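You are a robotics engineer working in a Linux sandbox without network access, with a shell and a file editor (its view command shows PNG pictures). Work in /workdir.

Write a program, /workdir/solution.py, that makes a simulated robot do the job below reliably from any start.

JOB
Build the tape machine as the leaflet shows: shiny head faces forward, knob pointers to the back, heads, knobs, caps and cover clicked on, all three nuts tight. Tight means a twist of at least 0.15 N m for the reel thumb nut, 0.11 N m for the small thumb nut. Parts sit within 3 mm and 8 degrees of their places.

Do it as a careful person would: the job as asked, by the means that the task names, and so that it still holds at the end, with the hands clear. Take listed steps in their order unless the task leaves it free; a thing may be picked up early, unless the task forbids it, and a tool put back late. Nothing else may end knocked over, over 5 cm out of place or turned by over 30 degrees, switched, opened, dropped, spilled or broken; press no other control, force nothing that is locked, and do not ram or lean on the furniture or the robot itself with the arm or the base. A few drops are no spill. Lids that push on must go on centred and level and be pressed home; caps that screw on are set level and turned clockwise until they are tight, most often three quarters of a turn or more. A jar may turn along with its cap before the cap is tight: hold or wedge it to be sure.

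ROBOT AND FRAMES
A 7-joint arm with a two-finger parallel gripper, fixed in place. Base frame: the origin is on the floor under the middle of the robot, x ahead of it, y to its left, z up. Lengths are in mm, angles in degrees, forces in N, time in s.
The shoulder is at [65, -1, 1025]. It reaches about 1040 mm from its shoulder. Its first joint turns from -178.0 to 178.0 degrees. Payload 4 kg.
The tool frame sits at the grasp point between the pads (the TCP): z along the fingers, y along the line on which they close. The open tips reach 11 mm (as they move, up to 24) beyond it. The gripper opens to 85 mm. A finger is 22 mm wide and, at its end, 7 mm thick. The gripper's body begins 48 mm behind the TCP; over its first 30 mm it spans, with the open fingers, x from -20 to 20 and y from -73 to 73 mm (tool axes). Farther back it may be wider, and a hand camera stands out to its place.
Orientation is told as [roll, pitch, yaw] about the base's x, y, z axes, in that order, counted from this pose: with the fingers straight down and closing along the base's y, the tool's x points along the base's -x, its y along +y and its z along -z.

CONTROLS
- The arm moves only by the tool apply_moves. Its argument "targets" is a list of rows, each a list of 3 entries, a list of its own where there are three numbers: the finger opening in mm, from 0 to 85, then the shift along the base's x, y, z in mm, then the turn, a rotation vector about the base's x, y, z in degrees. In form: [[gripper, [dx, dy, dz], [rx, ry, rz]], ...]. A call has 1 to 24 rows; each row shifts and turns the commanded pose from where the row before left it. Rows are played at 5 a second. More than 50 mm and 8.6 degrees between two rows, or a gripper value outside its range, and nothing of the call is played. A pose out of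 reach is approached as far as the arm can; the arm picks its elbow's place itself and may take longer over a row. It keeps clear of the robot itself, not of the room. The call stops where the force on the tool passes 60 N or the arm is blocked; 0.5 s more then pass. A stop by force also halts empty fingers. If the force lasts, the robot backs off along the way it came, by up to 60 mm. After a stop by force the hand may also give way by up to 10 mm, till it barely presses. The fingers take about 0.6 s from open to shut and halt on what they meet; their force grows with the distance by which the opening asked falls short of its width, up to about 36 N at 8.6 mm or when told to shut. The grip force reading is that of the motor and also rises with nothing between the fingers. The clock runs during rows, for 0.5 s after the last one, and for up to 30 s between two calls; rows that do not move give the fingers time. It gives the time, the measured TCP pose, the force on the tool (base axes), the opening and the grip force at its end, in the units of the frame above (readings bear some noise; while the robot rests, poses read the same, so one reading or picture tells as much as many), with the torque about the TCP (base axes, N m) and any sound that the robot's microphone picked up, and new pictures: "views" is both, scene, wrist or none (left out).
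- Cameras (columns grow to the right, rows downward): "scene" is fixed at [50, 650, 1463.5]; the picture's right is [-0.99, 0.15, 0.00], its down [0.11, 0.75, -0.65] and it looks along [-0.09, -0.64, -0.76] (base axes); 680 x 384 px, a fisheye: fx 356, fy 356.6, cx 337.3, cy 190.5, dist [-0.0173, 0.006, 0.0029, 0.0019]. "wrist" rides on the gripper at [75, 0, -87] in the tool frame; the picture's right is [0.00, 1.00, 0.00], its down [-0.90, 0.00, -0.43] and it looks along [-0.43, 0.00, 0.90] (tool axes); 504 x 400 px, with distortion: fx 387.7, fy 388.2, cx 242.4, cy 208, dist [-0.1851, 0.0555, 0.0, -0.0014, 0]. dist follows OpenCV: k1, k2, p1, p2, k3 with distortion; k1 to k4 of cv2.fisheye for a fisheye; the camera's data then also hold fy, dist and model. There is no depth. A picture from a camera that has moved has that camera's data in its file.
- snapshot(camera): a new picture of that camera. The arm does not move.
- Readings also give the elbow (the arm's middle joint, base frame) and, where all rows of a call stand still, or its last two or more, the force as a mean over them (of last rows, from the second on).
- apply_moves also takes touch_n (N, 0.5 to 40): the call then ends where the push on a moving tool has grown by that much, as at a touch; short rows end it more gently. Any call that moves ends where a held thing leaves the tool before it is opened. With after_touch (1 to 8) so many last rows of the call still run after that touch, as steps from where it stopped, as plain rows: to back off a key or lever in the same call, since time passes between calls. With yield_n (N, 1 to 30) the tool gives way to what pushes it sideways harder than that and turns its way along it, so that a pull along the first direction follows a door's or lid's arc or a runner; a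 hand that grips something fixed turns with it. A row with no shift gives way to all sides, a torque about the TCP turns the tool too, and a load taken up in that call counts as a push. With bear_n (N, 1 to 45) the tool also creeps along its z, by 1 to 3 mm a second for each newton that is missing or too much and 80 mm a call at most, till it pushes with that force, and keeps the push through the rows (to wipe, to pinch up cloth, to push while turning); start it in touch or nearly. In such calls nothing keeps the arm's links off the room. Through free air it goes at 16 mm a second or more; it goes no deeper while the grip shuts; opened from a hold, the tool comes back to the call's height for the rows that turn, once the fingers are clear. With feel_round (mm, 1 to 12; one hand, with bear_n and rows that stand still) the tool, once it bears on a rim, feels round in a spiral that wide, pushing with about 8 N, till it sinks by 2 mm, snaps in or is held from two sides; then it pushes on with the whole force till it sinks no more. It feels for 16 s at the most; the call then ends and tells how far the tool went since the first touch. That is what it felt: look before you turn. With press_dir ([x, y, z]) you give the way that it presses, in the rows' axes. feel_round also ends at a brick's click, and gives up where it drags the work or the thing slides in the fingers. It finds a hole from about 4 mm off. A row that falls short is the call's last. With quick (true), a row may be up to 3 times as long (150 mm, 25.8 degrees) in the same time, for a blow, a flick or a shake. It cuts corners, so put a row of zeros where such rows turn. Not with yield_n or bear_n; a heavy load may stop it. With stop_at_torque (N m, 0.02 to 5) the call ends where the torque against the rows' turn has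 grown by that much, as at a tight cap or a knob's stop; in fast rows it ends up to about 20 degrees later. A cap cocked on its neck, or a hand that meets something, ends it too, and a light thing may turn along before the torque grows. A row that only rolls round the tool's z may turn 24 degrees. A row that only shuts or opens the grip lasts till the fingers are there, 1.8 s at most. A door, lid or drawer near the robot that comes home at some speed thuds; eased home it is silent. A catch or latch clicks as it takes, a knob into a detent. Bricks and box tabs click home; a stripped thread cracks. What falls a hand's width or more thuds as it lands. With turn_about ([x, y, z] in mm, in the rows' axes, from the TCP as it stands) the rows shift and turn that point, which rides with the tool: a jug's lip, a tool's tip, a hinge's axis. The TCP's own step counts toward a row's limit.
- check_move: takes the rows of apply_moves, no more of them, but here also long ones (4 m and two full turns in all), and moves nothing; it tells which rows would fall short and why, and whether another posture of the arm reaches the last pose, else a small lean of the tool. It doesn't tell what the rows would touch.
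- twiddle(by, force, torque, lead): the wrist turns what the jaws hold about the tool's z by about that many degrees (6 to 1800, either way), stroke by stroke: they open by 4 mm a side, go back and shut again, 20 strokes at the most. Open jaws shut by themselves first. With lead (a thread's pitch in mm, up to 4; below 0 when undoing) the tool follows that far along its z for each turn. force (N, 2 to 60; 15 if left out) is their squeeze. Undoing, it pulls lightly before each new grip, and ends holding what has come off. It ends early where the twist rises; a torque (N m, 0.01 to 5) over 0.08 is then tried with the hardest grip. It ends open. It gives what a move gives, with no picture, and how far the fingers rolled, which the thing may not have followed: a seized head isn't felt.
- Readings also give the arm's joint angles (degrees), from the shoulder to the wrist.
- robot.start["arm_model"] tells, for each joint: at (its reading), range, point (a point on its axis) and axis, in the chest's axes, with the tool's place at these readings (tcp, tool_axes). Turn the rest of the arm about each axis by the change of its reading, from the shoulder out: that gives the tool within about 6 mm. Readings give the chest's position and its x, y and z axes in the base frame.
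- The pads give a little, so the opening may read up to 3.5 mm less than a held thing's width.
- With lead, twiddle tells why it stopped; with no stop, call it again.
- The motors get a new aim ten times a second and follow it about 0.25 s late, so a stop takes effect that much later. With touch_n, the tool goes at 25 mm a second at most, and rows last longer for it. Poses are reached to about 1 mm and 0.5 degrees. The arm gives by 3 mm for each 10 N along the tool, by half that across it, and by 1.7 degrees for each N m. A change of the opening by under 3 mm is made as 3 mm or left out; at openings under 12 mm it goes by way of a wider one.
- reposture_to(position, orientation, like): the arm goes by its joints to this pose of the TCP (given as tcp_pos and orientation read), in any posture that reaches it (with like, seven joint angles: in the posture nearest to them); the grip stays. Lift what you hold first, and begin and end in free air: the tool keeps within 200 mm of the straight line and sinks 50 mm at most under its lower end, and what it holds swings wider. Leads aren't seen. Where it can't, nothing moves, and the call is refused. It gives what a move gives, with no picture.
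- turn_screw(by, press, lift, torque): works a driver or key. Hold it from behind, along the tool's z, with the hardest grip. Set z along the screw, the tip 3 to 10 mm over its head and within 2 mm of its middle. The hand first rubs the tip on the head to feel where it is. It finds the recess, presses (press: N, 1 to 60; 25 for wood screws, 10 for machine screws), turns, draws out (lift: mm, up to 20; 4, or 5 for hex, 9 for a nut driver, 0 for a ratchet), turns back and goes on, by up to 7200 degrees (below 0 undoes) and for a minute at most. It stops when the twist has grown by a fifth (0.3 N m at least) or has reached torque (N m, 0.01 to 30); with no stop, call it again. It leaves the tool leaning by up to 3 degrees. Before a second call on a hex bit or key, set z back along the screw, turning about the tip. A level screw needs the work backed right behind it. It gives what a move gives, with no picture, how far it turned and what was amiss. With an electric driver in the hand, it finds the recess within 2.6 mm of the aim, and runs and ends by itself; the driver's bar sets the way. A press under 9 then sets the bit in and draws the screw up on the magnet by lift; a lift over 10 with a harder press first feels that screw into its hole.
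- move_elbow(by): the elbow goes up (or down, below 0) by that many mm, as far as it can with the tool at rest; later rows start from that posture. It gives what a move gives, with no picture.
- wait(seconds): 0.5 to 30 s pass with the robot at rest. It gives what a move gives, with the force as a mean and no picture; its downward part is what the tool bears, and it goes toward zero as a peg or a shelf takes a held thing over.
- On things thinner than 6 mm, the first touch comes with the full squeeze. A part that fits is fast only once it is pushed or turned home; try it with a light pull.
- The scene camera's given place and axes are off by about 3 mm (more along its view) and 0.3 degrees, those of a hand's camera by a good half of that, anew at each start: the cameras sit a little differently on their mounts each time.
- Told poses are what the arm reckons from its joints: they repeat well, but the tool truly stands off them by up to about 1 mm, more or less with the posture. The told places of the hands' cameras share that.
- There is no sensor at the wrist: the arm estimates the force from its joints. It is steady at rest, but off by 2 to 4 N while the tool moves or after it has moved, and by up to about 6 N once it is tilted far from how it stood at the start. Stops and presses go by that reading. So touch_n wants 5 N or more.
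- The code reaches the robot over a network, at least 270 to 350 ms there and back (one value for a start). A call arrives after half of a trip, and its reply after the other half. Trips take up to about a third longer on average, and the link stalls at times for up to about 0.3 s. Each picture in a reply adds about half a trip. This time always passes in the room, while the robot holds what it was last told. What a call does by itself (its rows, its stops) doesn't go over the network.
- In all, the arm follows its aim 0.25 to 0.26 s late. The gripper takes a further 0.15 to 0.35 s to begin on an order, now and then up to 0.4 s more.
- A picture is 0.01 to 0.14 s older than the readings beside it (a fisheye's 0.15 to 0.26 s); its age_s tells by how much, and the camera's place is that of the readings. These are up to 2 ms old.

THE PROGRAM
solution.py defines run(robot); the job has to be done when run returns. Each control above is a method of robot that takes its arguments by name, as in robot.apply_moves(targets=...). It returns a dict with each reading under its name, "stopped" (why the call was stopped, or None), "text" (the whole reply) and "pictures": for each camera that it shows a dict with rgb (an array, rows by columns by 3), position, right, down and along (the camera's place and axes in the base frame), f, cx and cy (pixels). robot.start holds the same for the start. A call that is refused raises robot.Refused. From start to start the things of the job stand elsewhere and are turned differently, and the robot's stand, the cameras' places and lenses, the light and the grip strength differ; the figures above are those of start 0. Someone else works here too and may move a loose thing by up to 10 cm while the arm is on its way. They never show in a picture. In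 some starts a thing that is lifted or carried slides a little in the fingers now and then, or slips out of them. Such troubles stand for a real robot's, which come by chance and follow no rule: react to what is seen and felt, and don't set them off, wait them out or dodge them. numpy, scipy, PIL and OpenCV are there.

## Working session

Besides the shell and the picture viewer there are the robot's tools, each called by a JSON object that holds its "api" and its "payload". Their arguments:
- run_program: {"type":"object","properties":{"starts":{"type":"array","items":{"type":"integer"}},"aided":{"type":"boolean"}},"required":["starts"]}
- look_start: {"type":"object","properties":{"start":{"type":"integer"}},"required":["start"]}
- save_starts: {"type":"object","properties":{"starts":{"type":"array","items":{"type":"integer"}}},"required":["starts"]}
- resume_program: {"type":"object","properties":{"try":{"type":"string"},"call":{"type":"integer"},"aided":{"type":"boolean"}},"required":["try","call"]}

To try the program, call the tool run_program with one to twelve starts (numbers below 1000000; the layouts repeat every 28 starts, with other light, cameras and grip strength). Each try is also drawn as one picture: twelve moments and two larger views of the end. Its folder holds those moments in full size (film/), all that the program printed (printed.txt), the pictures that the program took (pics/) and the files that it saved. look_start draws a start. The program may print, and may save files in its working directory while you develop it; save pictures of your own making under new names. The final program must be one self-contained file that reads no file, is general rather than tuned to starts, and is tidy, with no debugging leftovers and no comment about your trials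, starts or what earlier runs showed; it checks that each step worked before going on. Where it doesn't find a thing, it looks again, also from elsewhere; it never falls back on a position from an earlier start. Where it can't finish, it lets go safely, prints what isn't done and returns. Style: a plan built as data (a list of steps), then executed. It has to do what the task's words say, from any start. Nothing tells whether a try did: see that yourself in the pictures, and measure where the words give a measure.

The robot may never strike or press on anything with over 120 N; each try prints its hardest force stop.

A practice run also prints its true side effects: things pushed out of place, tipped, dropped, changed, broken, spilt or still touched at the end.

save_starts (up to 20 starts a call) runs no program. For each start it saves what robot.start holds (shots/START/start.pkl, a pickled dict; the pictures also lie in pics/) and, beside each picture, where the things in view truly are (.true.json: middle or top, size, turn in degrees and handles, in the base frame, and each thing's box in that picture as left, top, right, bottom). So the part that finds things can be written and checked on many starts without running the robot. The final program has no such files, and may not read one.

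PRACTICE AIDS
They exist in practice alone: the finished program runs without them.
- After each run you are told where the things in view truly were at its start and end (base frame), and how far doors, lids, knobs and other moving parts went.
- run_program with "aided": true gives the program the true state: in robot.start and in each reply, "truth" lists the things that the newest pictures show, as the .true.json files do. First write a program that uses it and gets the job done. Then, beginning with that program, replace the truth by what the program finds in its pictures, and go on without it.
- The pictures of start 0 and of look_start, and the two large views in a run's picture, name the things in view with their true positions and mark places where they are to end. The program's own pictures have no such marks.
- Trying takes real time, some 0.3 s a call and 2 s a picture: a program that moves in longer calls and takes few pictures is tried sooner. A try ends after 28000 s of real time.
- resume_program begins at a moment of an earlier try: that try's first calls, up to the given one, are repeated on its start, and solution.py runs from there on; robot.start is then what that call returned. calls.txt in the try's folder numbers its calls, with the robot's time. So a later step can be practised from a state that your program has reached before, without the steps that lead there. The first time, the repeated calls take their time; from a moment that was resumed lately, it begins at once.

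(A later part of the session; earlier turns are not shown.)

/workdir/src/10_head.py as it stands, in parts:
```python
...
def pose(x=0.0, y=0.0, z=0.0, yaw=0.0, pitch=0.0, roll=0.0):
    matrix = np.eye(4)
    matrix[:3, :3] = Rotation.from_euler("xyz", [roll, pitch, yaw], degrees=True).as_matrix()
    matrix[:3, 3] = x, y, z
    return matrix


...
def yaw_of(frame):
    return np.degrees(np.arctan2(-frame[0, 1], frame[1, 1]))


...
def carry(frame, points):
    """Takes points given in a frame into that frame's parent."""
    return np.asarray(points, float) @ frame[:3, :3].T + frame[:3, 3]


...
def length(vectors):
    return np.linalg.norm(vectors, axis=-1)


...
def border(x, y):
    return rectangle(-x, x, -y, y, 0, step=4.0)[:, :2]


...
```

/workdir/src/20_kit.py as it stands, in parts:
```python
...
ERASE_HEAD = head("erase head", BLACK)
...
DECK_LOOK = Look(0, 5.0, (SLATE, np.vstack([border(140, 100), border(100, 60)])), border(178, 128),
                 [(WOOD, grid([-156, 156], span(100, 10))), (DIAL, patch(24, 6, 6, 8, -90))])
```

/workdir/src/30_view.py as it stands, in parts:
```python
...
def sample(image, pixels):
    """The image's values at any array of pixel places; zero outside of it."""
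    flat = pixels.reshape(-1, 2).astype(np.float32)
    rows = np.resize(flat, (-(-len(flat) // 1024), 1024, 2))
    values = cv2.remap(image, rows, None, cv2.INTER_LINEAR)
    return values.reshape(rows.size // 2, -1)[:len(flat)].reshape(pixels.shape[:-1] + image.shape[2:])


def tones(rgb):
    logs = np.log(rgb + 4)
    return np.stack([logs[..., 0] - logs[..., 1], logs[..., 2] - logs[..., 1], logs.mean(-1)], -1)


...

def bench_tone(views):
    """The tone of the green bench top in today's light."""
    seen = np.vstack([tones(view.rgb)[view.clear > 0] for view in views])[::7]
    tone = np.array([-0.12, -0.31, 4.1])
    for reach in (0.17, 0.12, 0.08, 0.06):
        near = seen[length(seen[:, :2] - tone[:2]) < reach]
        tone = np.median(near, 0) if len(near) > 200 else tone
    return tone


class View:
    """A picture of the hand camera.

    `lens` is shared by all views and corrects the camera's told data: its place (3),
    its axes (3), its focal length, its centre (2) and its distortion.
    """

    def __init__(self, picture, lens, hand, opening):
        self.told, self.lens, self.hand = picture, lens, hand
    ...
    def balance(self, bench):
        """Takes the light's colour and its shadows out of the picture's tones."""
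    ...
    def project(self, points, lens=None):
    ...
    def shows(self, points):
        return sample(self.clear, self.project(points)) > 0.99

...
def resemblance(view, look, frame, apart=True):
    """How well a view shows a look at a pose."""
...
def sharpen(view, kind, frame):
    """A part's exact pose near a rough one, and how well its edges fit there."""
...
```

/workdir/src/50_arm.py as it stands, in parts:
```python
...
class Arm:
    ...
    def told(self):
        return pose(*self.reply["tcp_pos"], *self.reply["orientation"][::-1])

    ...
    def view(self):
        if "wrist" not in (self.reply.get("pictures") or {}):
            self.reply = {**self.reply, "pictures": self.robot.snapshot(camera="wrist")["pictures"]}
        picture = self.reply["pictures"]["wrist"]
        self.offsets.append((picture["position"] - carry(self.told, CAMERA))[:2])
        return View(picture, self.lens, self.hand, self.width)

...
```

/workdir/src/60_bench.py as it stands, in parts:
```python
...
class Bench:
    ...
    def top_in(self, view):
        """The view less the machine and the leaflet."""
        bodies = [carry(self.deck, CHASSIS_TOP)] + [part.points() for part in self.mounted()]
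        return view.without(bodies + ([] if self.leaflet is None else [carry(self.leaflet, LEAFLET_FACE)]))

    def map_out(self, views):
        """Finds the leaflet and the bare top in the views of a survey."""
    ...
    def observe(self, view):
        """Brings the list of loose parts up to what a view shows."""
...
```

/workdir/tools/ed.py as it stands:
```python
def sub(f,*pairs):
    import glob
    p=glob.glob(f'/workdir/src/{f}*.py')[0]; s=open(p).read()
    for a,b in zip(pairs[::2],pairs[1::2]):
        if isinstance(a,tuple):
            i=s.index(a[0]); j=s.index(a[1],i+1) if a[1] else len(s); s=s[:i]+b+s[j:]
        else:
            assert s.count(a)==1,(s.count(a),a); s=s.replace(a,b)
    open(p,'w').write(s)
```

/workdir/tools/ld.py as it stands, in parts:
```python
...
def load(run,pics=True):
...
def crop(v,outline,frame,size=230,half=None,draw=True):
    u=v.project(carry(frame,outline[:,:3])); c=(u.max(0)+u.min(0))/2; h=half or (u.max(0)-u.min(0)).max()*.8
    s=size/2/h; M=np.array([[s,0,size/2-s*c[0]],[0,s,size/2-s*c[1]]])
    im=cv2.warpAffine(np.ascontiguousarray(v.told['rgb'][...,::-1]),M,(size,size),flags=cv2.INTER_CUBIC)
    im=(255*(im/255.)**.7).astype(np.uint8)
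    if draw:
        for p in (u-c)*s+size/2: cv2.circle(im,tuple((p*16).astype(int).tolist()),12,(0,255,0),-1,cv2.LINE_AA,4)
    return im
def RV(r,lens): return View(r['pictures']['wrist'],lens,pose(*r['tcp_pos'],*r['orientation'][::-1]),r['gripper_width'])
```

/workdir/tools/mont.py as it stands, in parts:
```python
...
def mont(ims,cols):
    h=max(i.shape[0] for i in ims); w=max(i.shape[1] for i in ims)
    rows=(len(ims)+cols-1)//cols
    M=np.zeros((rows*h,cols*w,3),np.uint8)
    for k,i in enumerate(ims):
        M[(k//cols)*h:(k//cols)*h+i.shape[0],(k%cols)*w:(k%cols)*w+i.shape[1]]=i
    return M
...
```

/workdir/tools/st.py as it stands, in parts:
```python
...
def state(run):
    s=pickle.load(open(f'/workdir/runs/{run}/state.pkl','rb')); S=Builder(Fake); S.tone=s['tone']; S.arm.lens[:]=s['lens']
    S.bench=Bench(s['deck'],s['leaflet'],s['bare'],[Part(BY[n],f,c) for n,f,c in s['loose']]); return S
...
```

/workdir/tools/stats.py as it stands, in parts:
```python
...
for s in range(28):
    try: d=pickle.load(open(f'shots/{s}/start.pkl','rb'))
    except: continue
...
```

```bash
cd /workdir; cat tools/pk.py; cat > /tmp/a.py <<'E'
exec(open('/workdir/tools/ld.py').read())
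run='020_start2847'
R=load(run)[:46]; st=pickle.load(open(f'runs/{run}/state.pkl','rb'))
print([(n,p[:2,3].round().tolist(),round(s,2)) for n,p,s in st['loose']])
print(st['leaflet'][:2,3] if st['leaflet'] is not None else None, yaw_of(st['leaflet']) if st['leaflet'] is not None else '', st['tone'])
print([(t['name'],t['centre'],t.get('turn')) for t in st['truth'] if 'leaf' in t['name'] or 'box' in t['name']])
P=np.array([578,408,750.]); ims=[]
B=Bench(st['deck'],st['leaflet'])
for n,name,kw,r in R:
    if 'wrist' not in r['pictures']: continue
    v=RV(r,st['lens']).balance(st['tone'])
    if v.shows(P[None])[0]:
        top=B.top_in(v)
        fr=pose(578,408,740,-64)@pose(y=2.5)
        f2,e=sharpen(top,ERASE_HEAD,fr)
        print(n,top.shows(P[None]),round(length(v.eye-P)),round(e,2),round(resemblance(top,ERASE_HEAD.look,f2),2), sample(v.tone,v.project(carry(fr,[(0,0,20)]))))
        ims.append(crop(v,ERASE_HEAD.outline,fr,half=40,draw=False)); last=r
cv2.imwrite('v/a.png',mont(ims,5))
cv2.imwrite('v/b.png',last['pictures']['wrist']['rgb'][...,::-1])
E
python3 /tmp/a.py
```

```text
exec(open('/workdir/tools/st.py').read().split("if __name__")[0])
def marks(run):
    "call number before each note: list of (step text, tag, n)"
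    o=[];n=0;st=''
    for l in open(f'/workdir/runs/{run}/calls.log'):
        if l.startswith('## step'): st=l[3:].strip()
        elif l.startswith('## '): o.append((st,l.split()[1],n))
        else: n=int(l.split()[0])
    return o
def centre(r,box=(130,130,370,370),size=240):
    im=np.ascontiguousarray(r['pictures']['wrist']['rgb'][box[1]:box[3],box[0]:box[2],::-1]); im=cv2.resize(im,(size,size),interpolation=cv2.INTER_CUBIC)
    return (255*(im/255.)**.75).astype(np.uint8)
[]
None  [ 0.04 -0.27  4.56]
[]
0 [ True] 548 0.67 0.0 [[-0.14  0.13 -0.94]]
3 [ True] 557 0.63 0.0 [[-0.14  0.1  -1.11]]
5 [ True] 543 0.69 0.0 [[-0.07  0.17 -1.24]]
9 [ True] 456 0.56 0.0 [[-0.13  0.21 -1.06]]
16 [ True] 468 0.66 0.0 [[-0.14  0.15 -1.07]]
17 [ True] 462 0.63 0.0 [[-0.12  0.21 -0.91]]
33 [ True] 448 0.68 0.0 [[-0.12  0.12 -1.11]]
34 [ True] 521 0.72 0.0 [[-0.12  0.18 -0.93]]
40 [ True] 561 0.62 0.0 [[-0.16  0.09 -1.18]]
42 [ True] 523 0.7 0.0 [[-0.08  0.2  -1.11]]
43 [ True] 442 0.56 0.0 [[-0.14  0.2  -1.14]]
```

View /workdir/v/a.png

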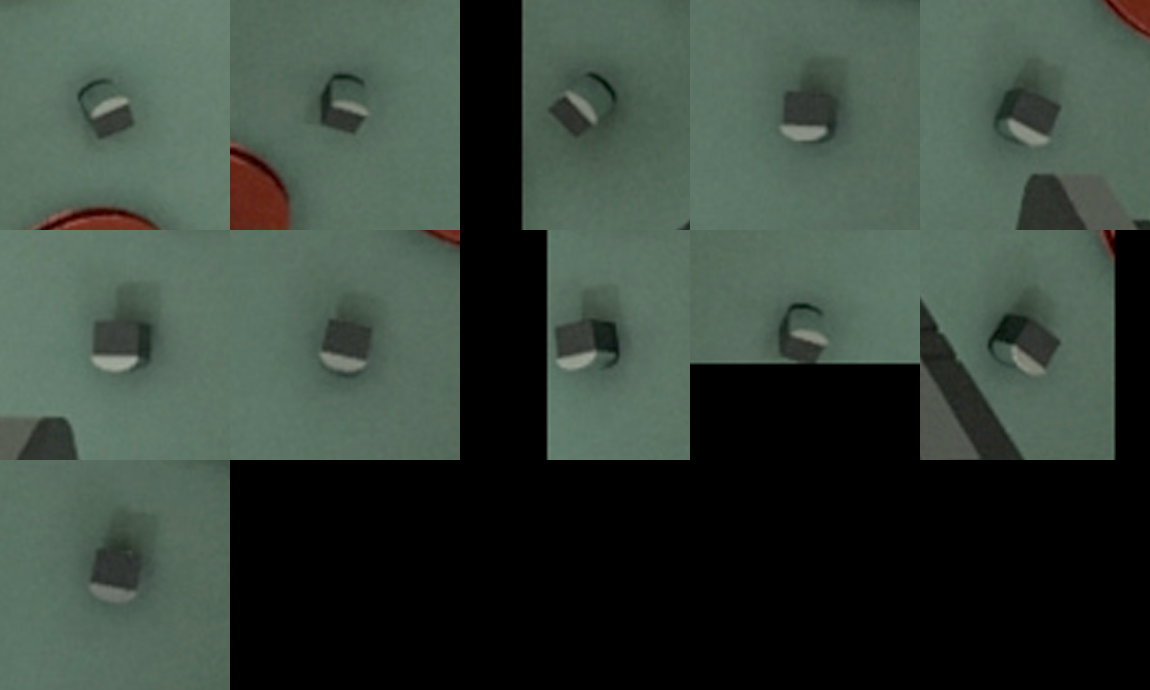

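```bash
cd /workdir; cat > /tmp/a.py <<'E'
exec(open('/workdir/tools/ld.py').read())
import itertools
def load_n(run,N):
    f=open(f'/workdir/runs/{run}/replies.pkl','rb'); o=[]
    for _ in range(N):
        try: n,name,kw,r=pickle.load(f)
        except Exception: break
        for p in r['pictures'].values(): p['rgb']=cv2.imdecode(p['rgb'],1)
        if 'tcp_pos' in r: o.append((n,name,kw,r))
    return o
for run in sorted(glob.glob('runs/020_*')+glob.glob('runs/017_*')+glob.glob('runs/018_*')+glob.glob('runs/019_*2813')):
    run=run[5:]
    try: st=pickle.load(open(f'runs/{run}/state.pkl','rb'))
    except Exception: continue
    R=load_n(run,20); V=[RV(r,st['lens']) for n,_,_,r in R if 'wrist' in r['pictures']]
    ring=carry(st['deck'],np.c_[border(200,150),np.full(len(border(200,150)),-58.)])
    T=np.vstack([sample(tones(v.rgb),v.project(ring))[v.shows(ring)] for v in V])
    top=carry(st['deck'],np.c_[DECK_LOOK.face[1],np.zeros(len(DECK_LOOK.face[1]))])
    D=np.vstack([sample(tones(v.rgb),v.project(top))[v.shows(top)] for v in V])
    print(run,st['tone'],np.median(T,0),np.median(D,0),len(st['loose']),[bench_tone([v])[:2].round(2).tolist() for v in V[1:4]])
    if '2847' in run: cv2.imwrite('v/a.png',mont([cv2.resize(v.told['rgb'][...,::-1],(336,267)) for v in V[:12]],4))
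E
python3 /tmp/a.py
```

```text
017_start2801 [-0.15 -0.24  4.27] [-0.14 -0.24  4.19] [-0.08 -0.02  4.66] 18 [[-0.15000000596046448, -0.23999999463558197], [-0.14000000059604645, -0.23000000417232513], [-0.15000000596046448, -0.23999999463558197]]
017_start2802 [-0.17 -0.27  4.52] [-0.15 -0.27  4.41] [-0.11 -0.05  4.9 ] 18 [[-0.17000000178813934, -0.27000001072883606], [-0.18000000715255737, -0.27000001072883606], [-0.17000000178813934, -0.27000001072883606]]
017_start2803 [-0.12 -0.31  4.55] [-0.1  -0.31  4.44] [-0.06 -0.09  4.92] 19 [[-0.11999999731779099, -0.30000001192092896], [-0.12999999523162842, -0.30000001192092896], [-0.11999999731779099, -0.30000001192092896]]
017_start2804 [-0.1  -0.31  4.61] [-0.08 -0.31  4.57] [-0.05 -0.08  4.96] 18 [[-0.09000000357627869, -0.3100000023841858], [-0.10000000149011612, -0.3100000023841858], [-0.09000000357627869, -0.3100000023841858]]
017_start2805 [-0.13 -0.26  4.29] [-0.12 -0.25  4.26] [-0.07 -0.03  4.71] 18 [[-0.12999999523162842, -0.25], [-0.12999999523162842, -0.25], [-0.12999999523162842, -0.25]]
017_start2806 [-0.14 -0.24  4.37] [-0.13 -0.24  4.25] [-0.09 -0.02  4.73] 18 [[-0.14000000059604645, -0.23999999463558197], [-0.14000000059604645, -0.23000000417232513], [-0.14000000059604645, -0.23000000417232513]]
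017_start2807 [-0.18 -0.29  4.52] [-0.17 -0.29  4.48] [-0.11 -0.09  4.8 ] 18 [[-0.18000000715255737, -0.28999999165534973], [-0.1899999976158142, -0.2800000011920929], [-0.18000000715255737, -0.2800000011920929]]
017_start2808 [-0.19 -0.23  4.31] [-0.17 -0.22  4.24] [-0.12 -0.01  4.7 ] 18 [[-0.1899999976158142, -0.2199999988079071], [-0.20000000298023224, -0.23000000417232513], [-0.1899999976158142, -0.2199999988079071]]
017_start2809 [-0.14 -0.29  4.3 ] [-0.12 -0.28  4.24] [-0.08 -0.07  4.64] 18 [[-0.14000000059604645, -0.2800000011920929], [-0.15000000596046448, -0.2800000011920929], [-0.14000000059604645, -0.2800000011920929]]
017_start2810 [-0.12 -0.31  4.3 ] [-0.09 -0.31  4.35] [-0.06 -0.08  4.67] 18 [[-0.10999999940395355, -0.3100000023841858], [-0.11999999731779099, -0.30000001192092896], [-0.10999999940395355, -0.30000001192092896]]
017_start2811 [-0.16 -0.28  4.53] [-0.14 -0.27  4.53] [-0.1  -0.06  4.91] 18 [[-0.1599999964237213, -0.2800000011920929], [-0.17000000178813934, -0.27000001072883606], [-0.1599999964237213, -0.27000001072883606]]
017_start2812 [-0.11 -0.36  4.28] [-0.09 -0.36  4.14] [-0.05 -0.14  4.58] 18 [[-0.10999999940395355, -0.36000001430511475], [-0.10999999940395355, -0.36000001430511475], [-0.10999999940395355, -0.3499999940395355]]
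018_start2814 [-0.19 -0.29  4.52] [-0.18 -0.28  4.42] [-0.14 -0.07  4.86] 19 [[-0.1899999976158142, -0.28999999165534973], [-0.20000000298023224, -0.2800000011920929], [-0.1899999976158142, -0.2800000011920929]]
018_start2815 [-0.14 -0.3   4.53] [-0.13 -0.29  4.38] [-0.08 -0.09  4.85] 19 [[-0.14000000059604645, -0.28999999165534973], [-0.14000000059604645, -0.28999999165534973], [-0.14000000059604645, -0.28999999165534973]]
018_start2816 [-0.04 -0.35  4.4 ] [-0.03 -0.34  4.39] [ 0.02 -0.12  4.84] 19 [[-0.03999999910593033, -0.3400000035762787], [-0.05000000074505806, -0.33000001311302185], [-0.03999999910593033, -0.3400000035762787]]
018_start2817 [-0.08 -0.29  4.59] [-0.05 -0.3   4.44] [-0.01 -0.09  4.82] 18 [[-0.07000000029802322, -0.30000001192092896], [-0.09000000357627869, -0.2800000011920929], [-0.07999999821186066, -0.28999999165534973]]
018_start2818 [-0.12 -0.34  4.28] [-0.1  -0.34  4.22] [-0.07 -0.12  4.65] 18 [[-0.12999999523162842, -0.3499999940395355], [-0.12999999523162842, -0.33000001311302185], [-0.12999999523162842, -0.33000001311302185]]
018_start2819 [-0.14 -0.29  4.39] [-0.13 -0.28  4.32] [-0.08 -0.07  4.72] 18 [[-0.14000000059604645, -0.28999999165534973], [-0.14000000059604645, -0.2800000011920929], [-0.14000000059604645, -0.2800000011920929]]
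018_start2820 [-0.13 -0.28  4.48] [-0.12 -0.27  4.48] [-0.07 -0.08  4.81] 18 [[-0.12999999523162842, -0.28999999165534973], [-0.12999999523162842, -0.2800000011920929], [-0.14000000059604645, -0.2800000011920929]]
018_start2821 [-0.04 -0.29  4.6 ] [-0.02 -0.28  4.52] [ 0.02 -0.07  4.92] 18 [[-0.03999999910593033, -0.30000001192092896], [-0.05000000074505806, -0.28999999165534973], [-0.03999999910593033, -0.2800000011920929]]
019_start2813 [-0.08 -0.32  4.33] [-0.07 -0.3   4.4 ] [-0.03 -0.1   4.72] 18 [[-0.09000000357627869, -0.30000001192092896], [-0.09000000357627869, -0.3100000023841858], [-0.09000000357627869, -0.30000001192092896]]
020_start2842 [-0.13 -0.29  4.29] [-0.11 -0.28  4.23] [-0.07 -0.07  4.59] 18 [[-0.12999999523162842, -0.30000001192092896], [-0.14000000059604645, -0.2800000011920929], [-0.12999999523162842, -0.2800000011920929]]
020_start2843 [-0.04 -0.32  4.28] [-0.02 -0.32  4.12] [ 0.01 -0.1   4.63] 18 [[-0.029999999329447746, -0.3199999928474426], [-0.03999999910593033, -0.3199999928474426], [-0.03999999910593033, -0.3100000023841858]]
020_start2844 [-0.12 -0.29  4.49] [-0.11 -0.28  4.41] [-0.06 -0.07  4.83] 18 [[-0.12999999523162842, -0.2800000011920929], [-0.14000000059604645, -0.2800000011920929], [-0.12999999523162842, -0.2800000011920929]]
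020_start2845 [-0.14 -0.3   4.29] [-0.12 -0.29  4.23] [-0.08 -0.08  4.64] 18 [[-0.14000000059604645, -0.28999999165534973], [-0.15000000596046448, -0.2800000011920929], [-0.15000000596046448, -0.28999999165534973]]
020_start2846 [-0.14 -0.26  4.53] [-0.12 -0.26  4.42] [-0.07 -0.06  4.8 ] 18 [[-0.14000000059604645, -0.25999999046325684], [-0.14000000059604645, -0.27000001072883606], [-0.14000000059604645, -0.25999999046325684]]
020_start2847 [ 0.04 -0.27  4.56] [-0.3  -0.18  4.17] [-0.24  0.02  4.6 ] 0 [[0.05000000074505806, -0.30000001192092896], [-0.029999999329447746, -0.28999999165534973], [0.03999999910593033, -0.30000001192092896]]
020_start2848 [-0.07 -0.34  4.35] [-0.05 -0.33  4.36] [-0.01 -0.11  4.67] 18 [[-0.07000000029802322, -0.33000001311302185], [-0.07000000029802322, -0.3400000035762787], [-0.05999999865889549, -0.33000001311302185]]
020_start2849 [-0.14 -0.31  4.3 ] [-0.13 -0.3   4.25] [-0.09 -0.09  4.71] 18 [[-0.15000000596046448, -0.3100000023841858], [-0.15000000596046448, -0.30000001192092896], [-0.15000000596046448, -0.30000001192092896]]
020_start2850 [-0.14 -0.28  4.46] [-0.13 -0.26  4.46] [-0.08 -0.06  4.84] 18 [[-0.15000000596046448, -0.27000001072883606], [-0.14000000059604645, -0.27000001072883606], [-0.14000000059604645, -0.27000001072883606]]
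020_start2851 [-0.08 -0.32  4.23] [-0.05 -0.32  4.13] [-0.01 -0.11  4.53] 18 [[-0.07999999821186066, -0.33000001311302185], [-0.09000000357627869, -0.3100000023841858], [-0.07999999821186066, -0.3100000023841858]]
020_start2852 [-0.14 -0.29  4.25] [-0.12 -0.28  4.24] [-0.08 -0.06  4.66] 18 [[-0.14000000059604645, -0.2800000011920929], [-0.15000000596046448, -0.2800000011920929], [-0.14000000059604645, -0.2800000011920929]]
020_start2853 [-0.18 -0.29  4.26] [-0.16 -0.28  4.26] [-0.12 -0.07  4.65] 18 [[-0.18000000715255737, -0.2800000011920929], [-0.1899999976158142, -0.28999999165534973], [-0.18000000715255737, -0.2800000011920929]]
```

View /workdir/v/a.png

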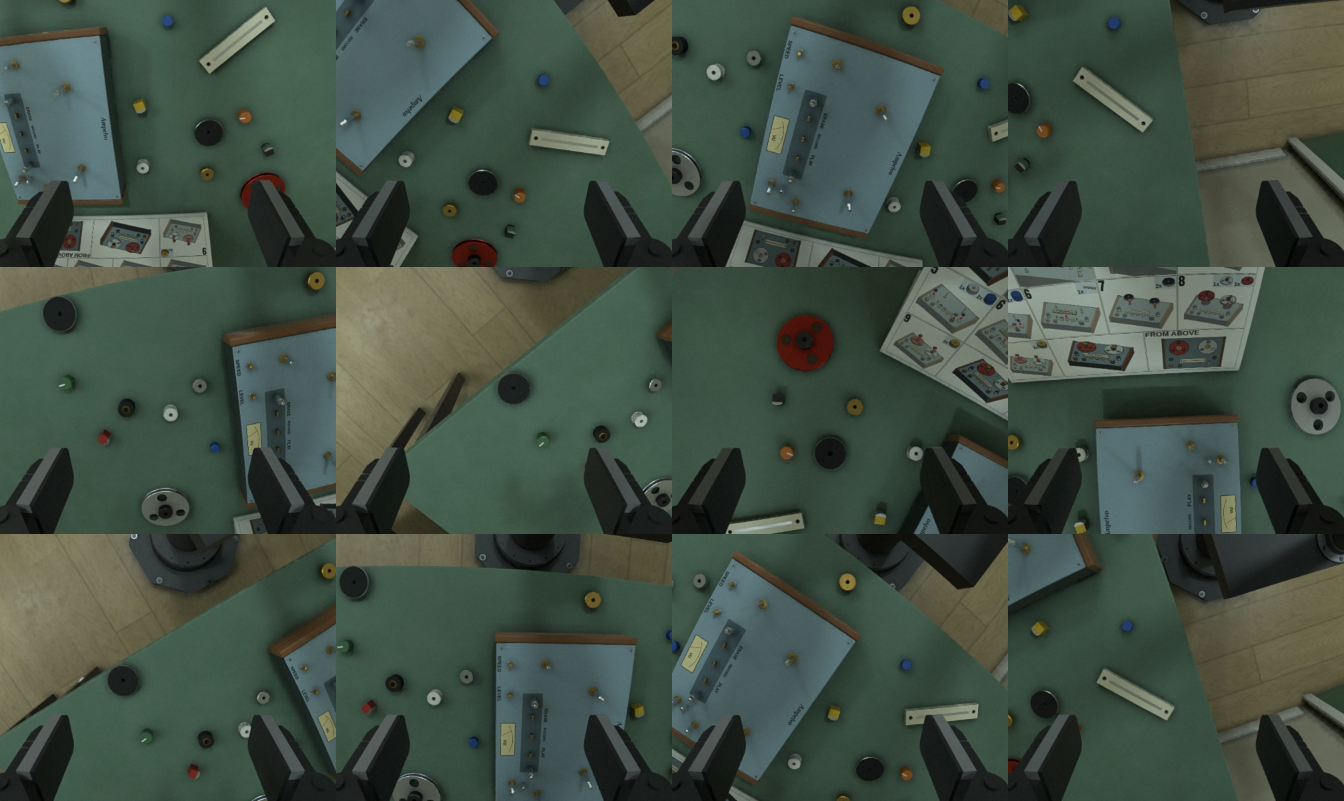

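```bash
cd /workdir; python3 - <<'E'
exec(open('/workdir/tools/ed.py').read())
sub('30',('def bench_tone(views):','class View:'),'''def bench_tone(views):
    """The tone of the bench's top in today's light: the greenest of the common tones."""
    seen = np.vstack([tones(view.rgb)[view.clear > 0] for view in views])[::53]
    tried = seen[::len(seen) // 400]
    counts = KDTree(seen[:, :2]).query_ball_point(tried[:, :2], 0.04, return_length=True)
    tone = min(tried[counts > 0.25 * counts.max()], key=lambda each: 2 * each[0] + each[1])
    for reach in (0.08, 0.08, 0.06, 0.06):
        tone = np.median(seen[length(seen[:, :2] - tone[:2]) < reach], 0)
    return tone


''')
E
cat >> tools/ld.py <<'E'
def load_n(run,N):
    f=open(f'/workdir/runs/{run}/replies.pkl','rb'); o=[]
    for _ in range(N):
        try: n,name,kw,r=pickle.load(f)
        except Exception: break
        for p in r['pictures'].values(): p['rgb']=cv2.imdecode(p['rgb'],1)
        if 'tcp_pos' not in r: r={**o[-1][3],'pictures':r['pictures'],'truth':r.get('truth')}
        o.append((n,name,kw,r))
    return o
E
cat > /tmp/a.py <<'E'
exec(open('/workdir/tools/ld.py').read())
for run in sorted(glob.glob('runs/020_*')+glob.glob('runs/017_*')):
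    run=run[5:]
    try: st=pickle.load(open(f'runs/{run}/state.pkl','rb'))
    except Exception: continue
    R=load_n(run,20); V=[RV(r,st['lens']) for n,_,_,r in R if 'wrist' in r['pictures']]
    t=bench_tone(V[2:11])
    print(run,t-st['tone'],np.array([length((bench_tone([v])-t)[:2]) for v in V[:12]]))
E
python3 /tmp/a.py
```

```text
017_start2801 [ 0. -0. -0.] [0.   0.   0.01 0.   0.01 0.01 0.   0.01 0.01 0.01 0.   0.02]
017_start2802 [ 0.  0. -0.] [0.01 0.   0.01 0.01 0.01 0.01 0.   0.   0.   0.   0.   0.24]
017_start2803 [-0. -0. -0.] [0.01 0.01 0.01 0.01 0.01 0.01 0.01 0.01 0.01 0.   0.01 0.23]
017_start2804 [-0. -0.  0.] [0.02 0.01 0.01 0.01 0.01 0.02 0.03 0.02 0.01 0.01 0.01 0.03]
017_start2805 [-0. -0. -0.] [0.01 0.01 0.01 0.01 0.   0.01 0.01 0.02 0.01 0.01 0.01 0.  ]
017_start2806 [ 0. -0. -0.] [0.01 0.01 0.01 0.01 0.01 0.   0.01 0.01 0.01 0.   0.01 0.02]
017_start2807 [ 0. -0.  0.] [0.02 0.01 0.01 0.01 0.01 0.01 0.01 0.02 0.   0.   0.01 0.01]
017_start2808 [ 0.    0.   -0.02] [0.01 0.01 0.01 0.01 0.01 0.01 0.01 0.   0.01 0.01 0.01 0.01]
017_start2809 [-0. -0. -0.] [0.01 0.   0.01 0.01 0.01 0.   0.   0.   0.01 0.01 0.   0.23]
017_start2810 [-0.  0.  0.] [0.02 0.01 0.01 0.01 0.01 0.01 0.01 0.01 0.01 0.01 0.01 0.23]
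017_start2811 [ 0. -0.  0.] [0.   0.   0.01 0.01 0.   0.01 0.01 0.02 0.   0.   0.01 0.  ]
017_start2812 [-0.    0.   -0.04] [0.01 0.01 0.   0.01 0.01 0.   0.01 0.   0.   0.02 0.05 0.04]
020_start2842 [-0. -0. -0.] [0.01 0.01 0.01 0.01 0.   0.   0.01 0.01 0.01 0.   0.01 0.23]
020_start2843 [0.01 0.   0.  ] [0.01 0.   0.01 0.01 0.01 0.01 0.   0.01 0.01 0.   0.01 0.02]
020_start2844 [-0.  0. -0.] [0.   0.   0.01 0.01 0.01 0.01 0.   0.   0.01 0.   0.   0.24]
020_start2845 [-0.01 -0.   -0.  ] [0.   0.01 0.02 0.01 0.01 0.   0.   0.01 0.01 0.   0.01 0.23]
020_start2846 [-0.   -0.   -0.02] [0.01 0.   0.   0.01 0.01 0.01 0.   0.01 0.01 0.01 0.01 0.01]
020_start2847 [-0.34  0.09 -0.29] [0.01 0.01 0.   0.01 0.   0.01 0.01 0.01 0.01 0.01 0.   0.  ]
020_start2848 [ 0.   -0.01 -0.02] [0.02 0.01 0.   0.01 0.02 0.02 0.02 0.01 0.01 0.01 0.02 0.02]
020_start2849 [-0. -0.  0.] [0.03 0.   0.01 0.01 0.01 0.02 0.02 0.04 0.01 0.01 0.01 0.01]
020_start2850 [-0.    0.   -0.01] [0.   0.01 0.01 0.   0.01 0.01 0.   0.01 0.01 0.01 0.01 0.  ]
020_start2851 [ 0. -0.  0.] [0.02 0.01 0.02 0.01 0.   0.   0.01 0.02 0.01 0.01 0.01 0.22]
020_start2852 [-0. -0. -0.] [0.01 0.01 0.01 0.01 0.01 0.01 0.01 0.01 0.01 0.   0.   0.24]
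020_start2853 [ 0.01 -0.    0.  ] [0.01 0.01 0.01 0.01 0.   0.01 0.01 0.01 0.   0.   0.01 0.22]
```

{"api": "save_starts", "payload": {"starts": [3001,3002,3003,3004,3005,3006,3007,3008,3009,3010,3011,3012,3013,3014,3015,3016,3017,3018,3019,3020]}}

```text
shots/3001: start.pkl, pics/000_scene.true.json, pics/000_wrist.true.json
shots/3002: start.pkl, pics/000_scene.true.json, pics/000_wrist.true.json
shots/3003: start.pkl, pics/000_scene.true.json, pics/000_wrist.true.json
shots/3004: start.pkl, pics/000_scene.true.json, pics/000_wrist.true.json
shots/3005: start.pkl, pics/000_scene.true.json, pics/000_wrist.true.json
shots/3006: start.pkl, pics/000_scene.true.json, pics/000_wrist.true.json
shots/3007: start.pkl, pics/000_scene.true.json, pics/000_wrist.true.json
shots/3008: start.pkl, pics/000_scene.true.json, pics/000_wrist.true.json
shots/3009: start.pkl, pics/000_scene.true.json, pics/000_wrist.true.json
shots/3010: start.pkl, pics/000_scene.true.json, pics/000_wrist.true.json
shots/3011: start.pkl, pics/000_scene.true.json, pics/000_wrist.true.json
shots/3012: start.pkl, pics/000_scene.true.json, pics/000_wrist.true.json
shots/3013: start.pkl, pics/000_scene.true.json, pics/000_wrist.true.json
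shots/3014: start.pkl, pics/000_scene.true.json, pics/000_wrist.true.json
shots/3015: start.pkl, pics/000_scene.true.json, pics/000_wrist.true.json
shots/3016: start.pkl, pics/000_scene.true.json, pics/000_wrist.true.json
shots/3017: start.pkl, pics/000_scene.true.json, pics/000_wrist.true.json
shots/3018: start.pkl, pics/000_scene.true.json, pics/000_wrist.true.json
shots/3019: start.pkl, pics/000_scene.true.json, pics/000_wrist.true.json
shots/3020: start.pkl, pics/000_scene.true.json, pics/000_wrist.true.json
```

{"api": "save_starts", "payload": {"starts": [3021,3022,3023,3024,3025,3026,3027,3028,3029,3030,3031,3032,3033,3034,3035,3036,3037,3038,3039,3040]}}

```text
shots/3021: start.pkl, pics/000_scene.true.json, pics/000_wrist.true.json
shots/3022: start.pkl, pics/000_scene.true.json, pics/000_wrist.true.json
shots/3023: start.pkl, pics/000_scene.true.json, pics/000_wrist.true.json
shots/3024: start.pkl, pics/000_scene.true.json, pics/000_wrist.true.json
shots/3025: start.pkl, pics/000_scene.true.json, pics/000_wrist.true.json
shots/3026: start.pkl, pics/000_scene.true.json, pics/000_wrist.true.json
shots/3027: start.pkl, pics/000_scene.true.json, pics/000_wrist.true.json
shots/3028: start.pkl, pics/000_scene.true.json, pics/000_wrist.true.json
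shots/3029: start.pkl, pics/000_scene.true.json, pics/000_wrist.true.json
shots/3030: start.pkl, pics/000_scene.true.json, pics/000_wrist.true.json
shots/3031: start.pkl, pics/000_scene.true.json, pics/000_wrist.true.json
shots/3032: start.pkl, pics/000_scene.true.json, pics/000_wrist.true.json
shots/3033: start.pkl, pics/000_scene.true.json, pics/000_wrist.true.json
shots/3034: start.pkl, pics/000_scene.true.json, pics/000_wrist.true.json
shots/3035: start.pkl, pics/000_scene.true.json, pics/000_wrist.true.json
shots/3036: start.pkl, pics/000_scene.true.json, pics/000_wrist.true.json
shots/3037: start.pkl, pics/000_scene.true.json, pics/000_wrist.true.json
shots/3038: start.pkl, pics/000_scene.true.json, pics/000_wrist.true.json
shots/3039: start.pkl, pics/000_scene.true.json, pics/000_wrist.true.json
shots/3040: start.pkl, pics/000_scene.true.json, pics/000_wrist.true.json
```

{"api": "save_starts", "payload": {"starts": [3041,3042,3043,3044,3045,3046,3047,3048,3049,3050,3051,3052,3053,3054,3055,3056,3057,3058,3059,3060]}}

```text
shots/3041: start.pkl, pics/000_scene.true.json, pics/000_wrist.true.json
shots/3042: start.pkl, pics/000_scene.true.json, pics/000_wrist.true.json
shots/3043: start.pkl, pics/000_scene.true.json, pics/000_wrist.true.json
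shots/3044: start.pkl, pics/000_scene.true.json, pics/000_wrist.true.json
shots/3045: start.pkl, pics/000_scene.true.json, pics/000_wrist.true.json
shots/3046: start.pkl, pics/000_scene.true.json, pics/000_wrist.true.json
shots/3047: start.pkl, pics/000_scene.true.json, pics/000_wrist.true.json
shots/3048: start.pkl, pics/000_scene.true.json, pics/000_wrist.true.json
shots/3049: start.pkl, pics/000_scene.true.json, pics/000_wrist.true.json
shots/3050: start.pkl, pics/000_scene.true.json, pics/000_wrist.true.json
shots/3051: start.pkl, pics/000_scene.true.json, pics/000_wrist.true.json
shots/3052: start.pkl, pics/000_scene.true.json, pics/000_wrist.true.json
shots/3053: start.pkl, pics/000_scene.true.json, pics/000_wrist.true.json
shots/3054: start.pkl, pics/000_scene.true.json, pics/000_wrist.true.json
shots/3055: start.pkl, pics/000_scene.true.json, pics/000_wrist.true.json
shots/3056: start.pkl, pics/000_scene.true.json, pics/000_wrist.true.json
shots/3057: start.pkl, pics/000_scene.true.json, pics/000_wrist.true.json
shots/3058: start.pkl, pics/000_scene.true.json, pics/000_wrist.true.json
shots/3059: start.pkl, pics/000_scene.true.json, pics/000_wrist.true.json
shots/3060: start.pkl, pics/000_scene.true.json, pics/000_wrist.true.json
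```

```bash
cd /workdir; cat > /tmp/a.py <<'E'
exec(open('/workdir/tools/ld.py').read())
ims=[];T=[]
for s in range(3001,3061):
    r=pickle.load(open(f'shots/{s}/start.pkl','rb')); v=RV(r,np.zeros(10)); t=bench_tone([v])
    g=v.told['rgb'].astype(np.float32); m=length(tones(v.rgb)[...,:2]-t[:2])<.05
    noise=np.median(np.abs(g-cv2.medianBlur(g,5))[m])*1.48
    T.append((s,*t,m.mean(),noise))
    im=cv2.resize(v.told['rgb'][...,::-1],(140,111),interpolation=cv2.INTER_AREA); cv2.putText(im,str(s),(2,12),0,.4,(0,255,255),1); ims.append(im)
T=np.array(T); print(T.min(0),T.max(0),T.std(0)); print(T[(abs(T[:,1]+.13)>.08)|(abs(T[:,2]+.29)>.07)|(abs(T[:,3]-4.4)>.3)])
cv2.imwrite('v/a.png',mont(ims,10))
E
python3 /tmp/a.py
```

```text
[3001.     -0.2    -0.36    4.2     0.26    0.  ] [3060.     -0.08   -0.21    4.73    0.76    2.96] [17.32  0.03  0.03  0.13  0.11  0.75]
[[3028.     -0.16   -0.27    4.73    0.52    1.48]
 [3047.     -0.09   -0.36    4.26    0.44    1.48]
 [3055.     -0.19   -0.21    4.58    0.32    1.48]]
```

View /workdir/v/a.png

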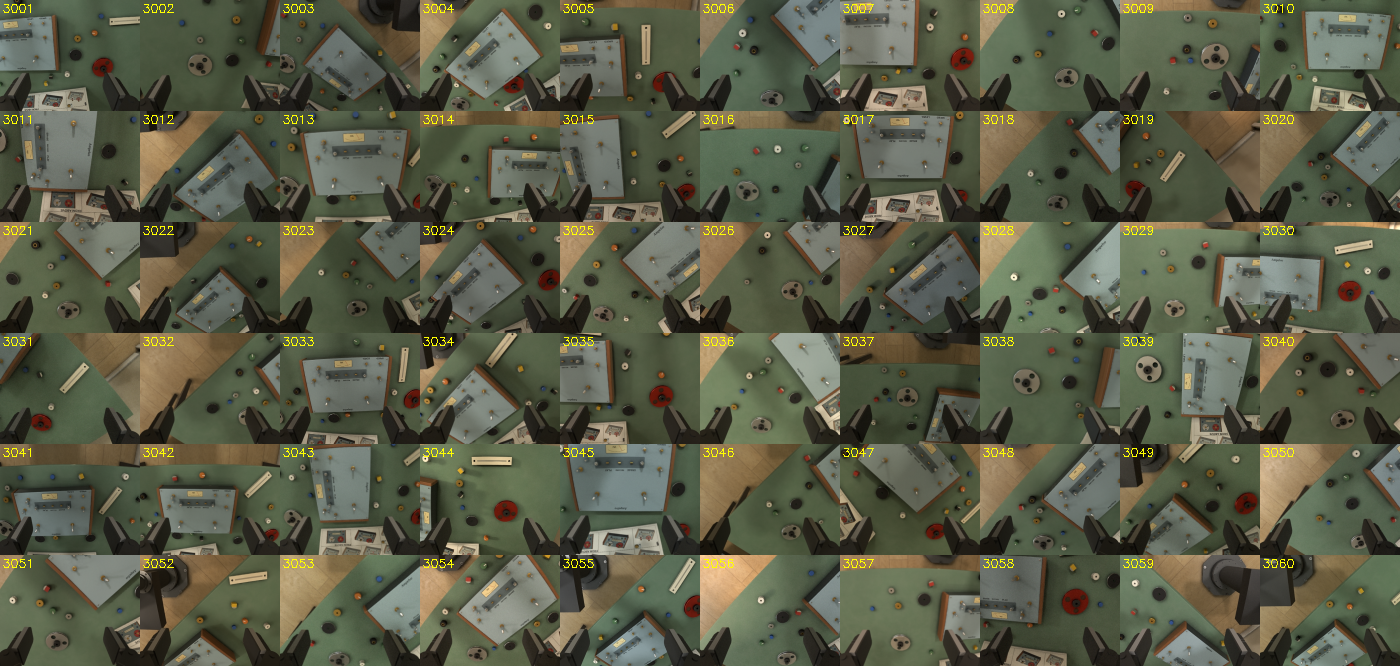

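```bash
cd /workdir; cat > /tmp/a.py <<'E'
exec(open('/workdir/tools/ld.py').read())
run='020_start2847'; st=pickle.load(open(f'runs/{run}/state.pkl','rb'))
R=load_n(run,20); V=[RV(r,st['lens']) for n,_,_,r in R if 'wrist' in r['pictures']][2:11]
t=bench_tone(V); V=[v.balance(t) for v in V]; B=Bench(st['deck']); B.map_out(V)
for v in V: B.observe(v)
print(len(B.loose),B.leaflet[:2,3],[(p.kind.name,round(p.score,2)) for p in B.loose])
E
python3 /tmp/a.py; cat tools/seg.sh; grep -n '^## \(low\|gauge\|TROUBLE\|put\|step 5\|hover\)' runs/020_start2850/calls.log | sed -n '/left roller cap/,+9p'; cat runs/020_*/calls.log | grep '^## low' | awk '{print $NF}' | sort -n | head -40 | tr '\n' ' '
```

```text
18 [757.45  89.43] [('reel thumb nut', np.float64(0.68)), ('head cover', np.float64(0.65)), ('small thumb nut', np.float64(0.59)), ('guide roller', np.float64(0.58)), ('guide roller', np.float64(0.53)), ('reel thumb nut', np.float64(0.53)), ('playback head', np.float64(0.5)), ('reel platter', np.float64(0.49)), ('empty reel', np.float64(0.45)), ('erase head', np.float64(0.45)), ('reel platter', np.float64(0.43)), ('roller cap', np.float64(0.4)), ('roller cap', np.float64(0.35)), ('full reel', np.float64(0.35)), ('speed knob', np.float64(0.34)), ('record head', np.float64(0.34)), ('rubber pinch roller', np.float64(0.3)), ('level knob', np.float64(0.19))]
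#!/bin/bash
# seg.sh RUN from to : compact calls
awk -v a=$2 -v b=$3 '/^[0-9]/{n=$1} n>=a&&n<=b' /workdir/runs/$1/calls.log | sed 's/stopped in row [0-9]*: the force on the tool changed by as much.*/TOUCH/; s/d: \[0,0,0\],//; s/ mv / /; s/; the commanded pose.*//' | cut -c1-${4:-215}
381:## step 5, left roller cap
384:## hover roller cap [269.5  566.42 740.  ] True 0.32 True 0.0
388:## low roller cap [0.15 0.38 0.  ] 0.6
392:## gauge [0.09 0.13 0.  ] 0.0 0.52
395:## gauge [2.85 1.22 0.  ] 0.0 0.24
396:## TROUBLE the roller cap has shifted in the fingers
399:## put down [220.06 530.24 765.5 ] 150.0 0.0 0.0
406:## hover roller cap [225.17 534.69 740.  ] True 0.09 True 0.0
410:## low roller cap [-0.73  0.21  0.  ] 0.22
415:## TROUBLE the fingers did not close on the roller cap
0.03 0.05 0.05 0.06 0.16 0.19 0.19 0.2 0.21 0.21 0.21 0.21 0.22 0.22 0.22 0.23 0.25 0.27 0.31 0.35 0.38 0.38 0.39 0.44 0.45 0.46 0.47 0.47 0.47 0.47 0.48 0.49 0.49 0.49 0.5 0.5 0.5 0.5 0.51 0.51 
```

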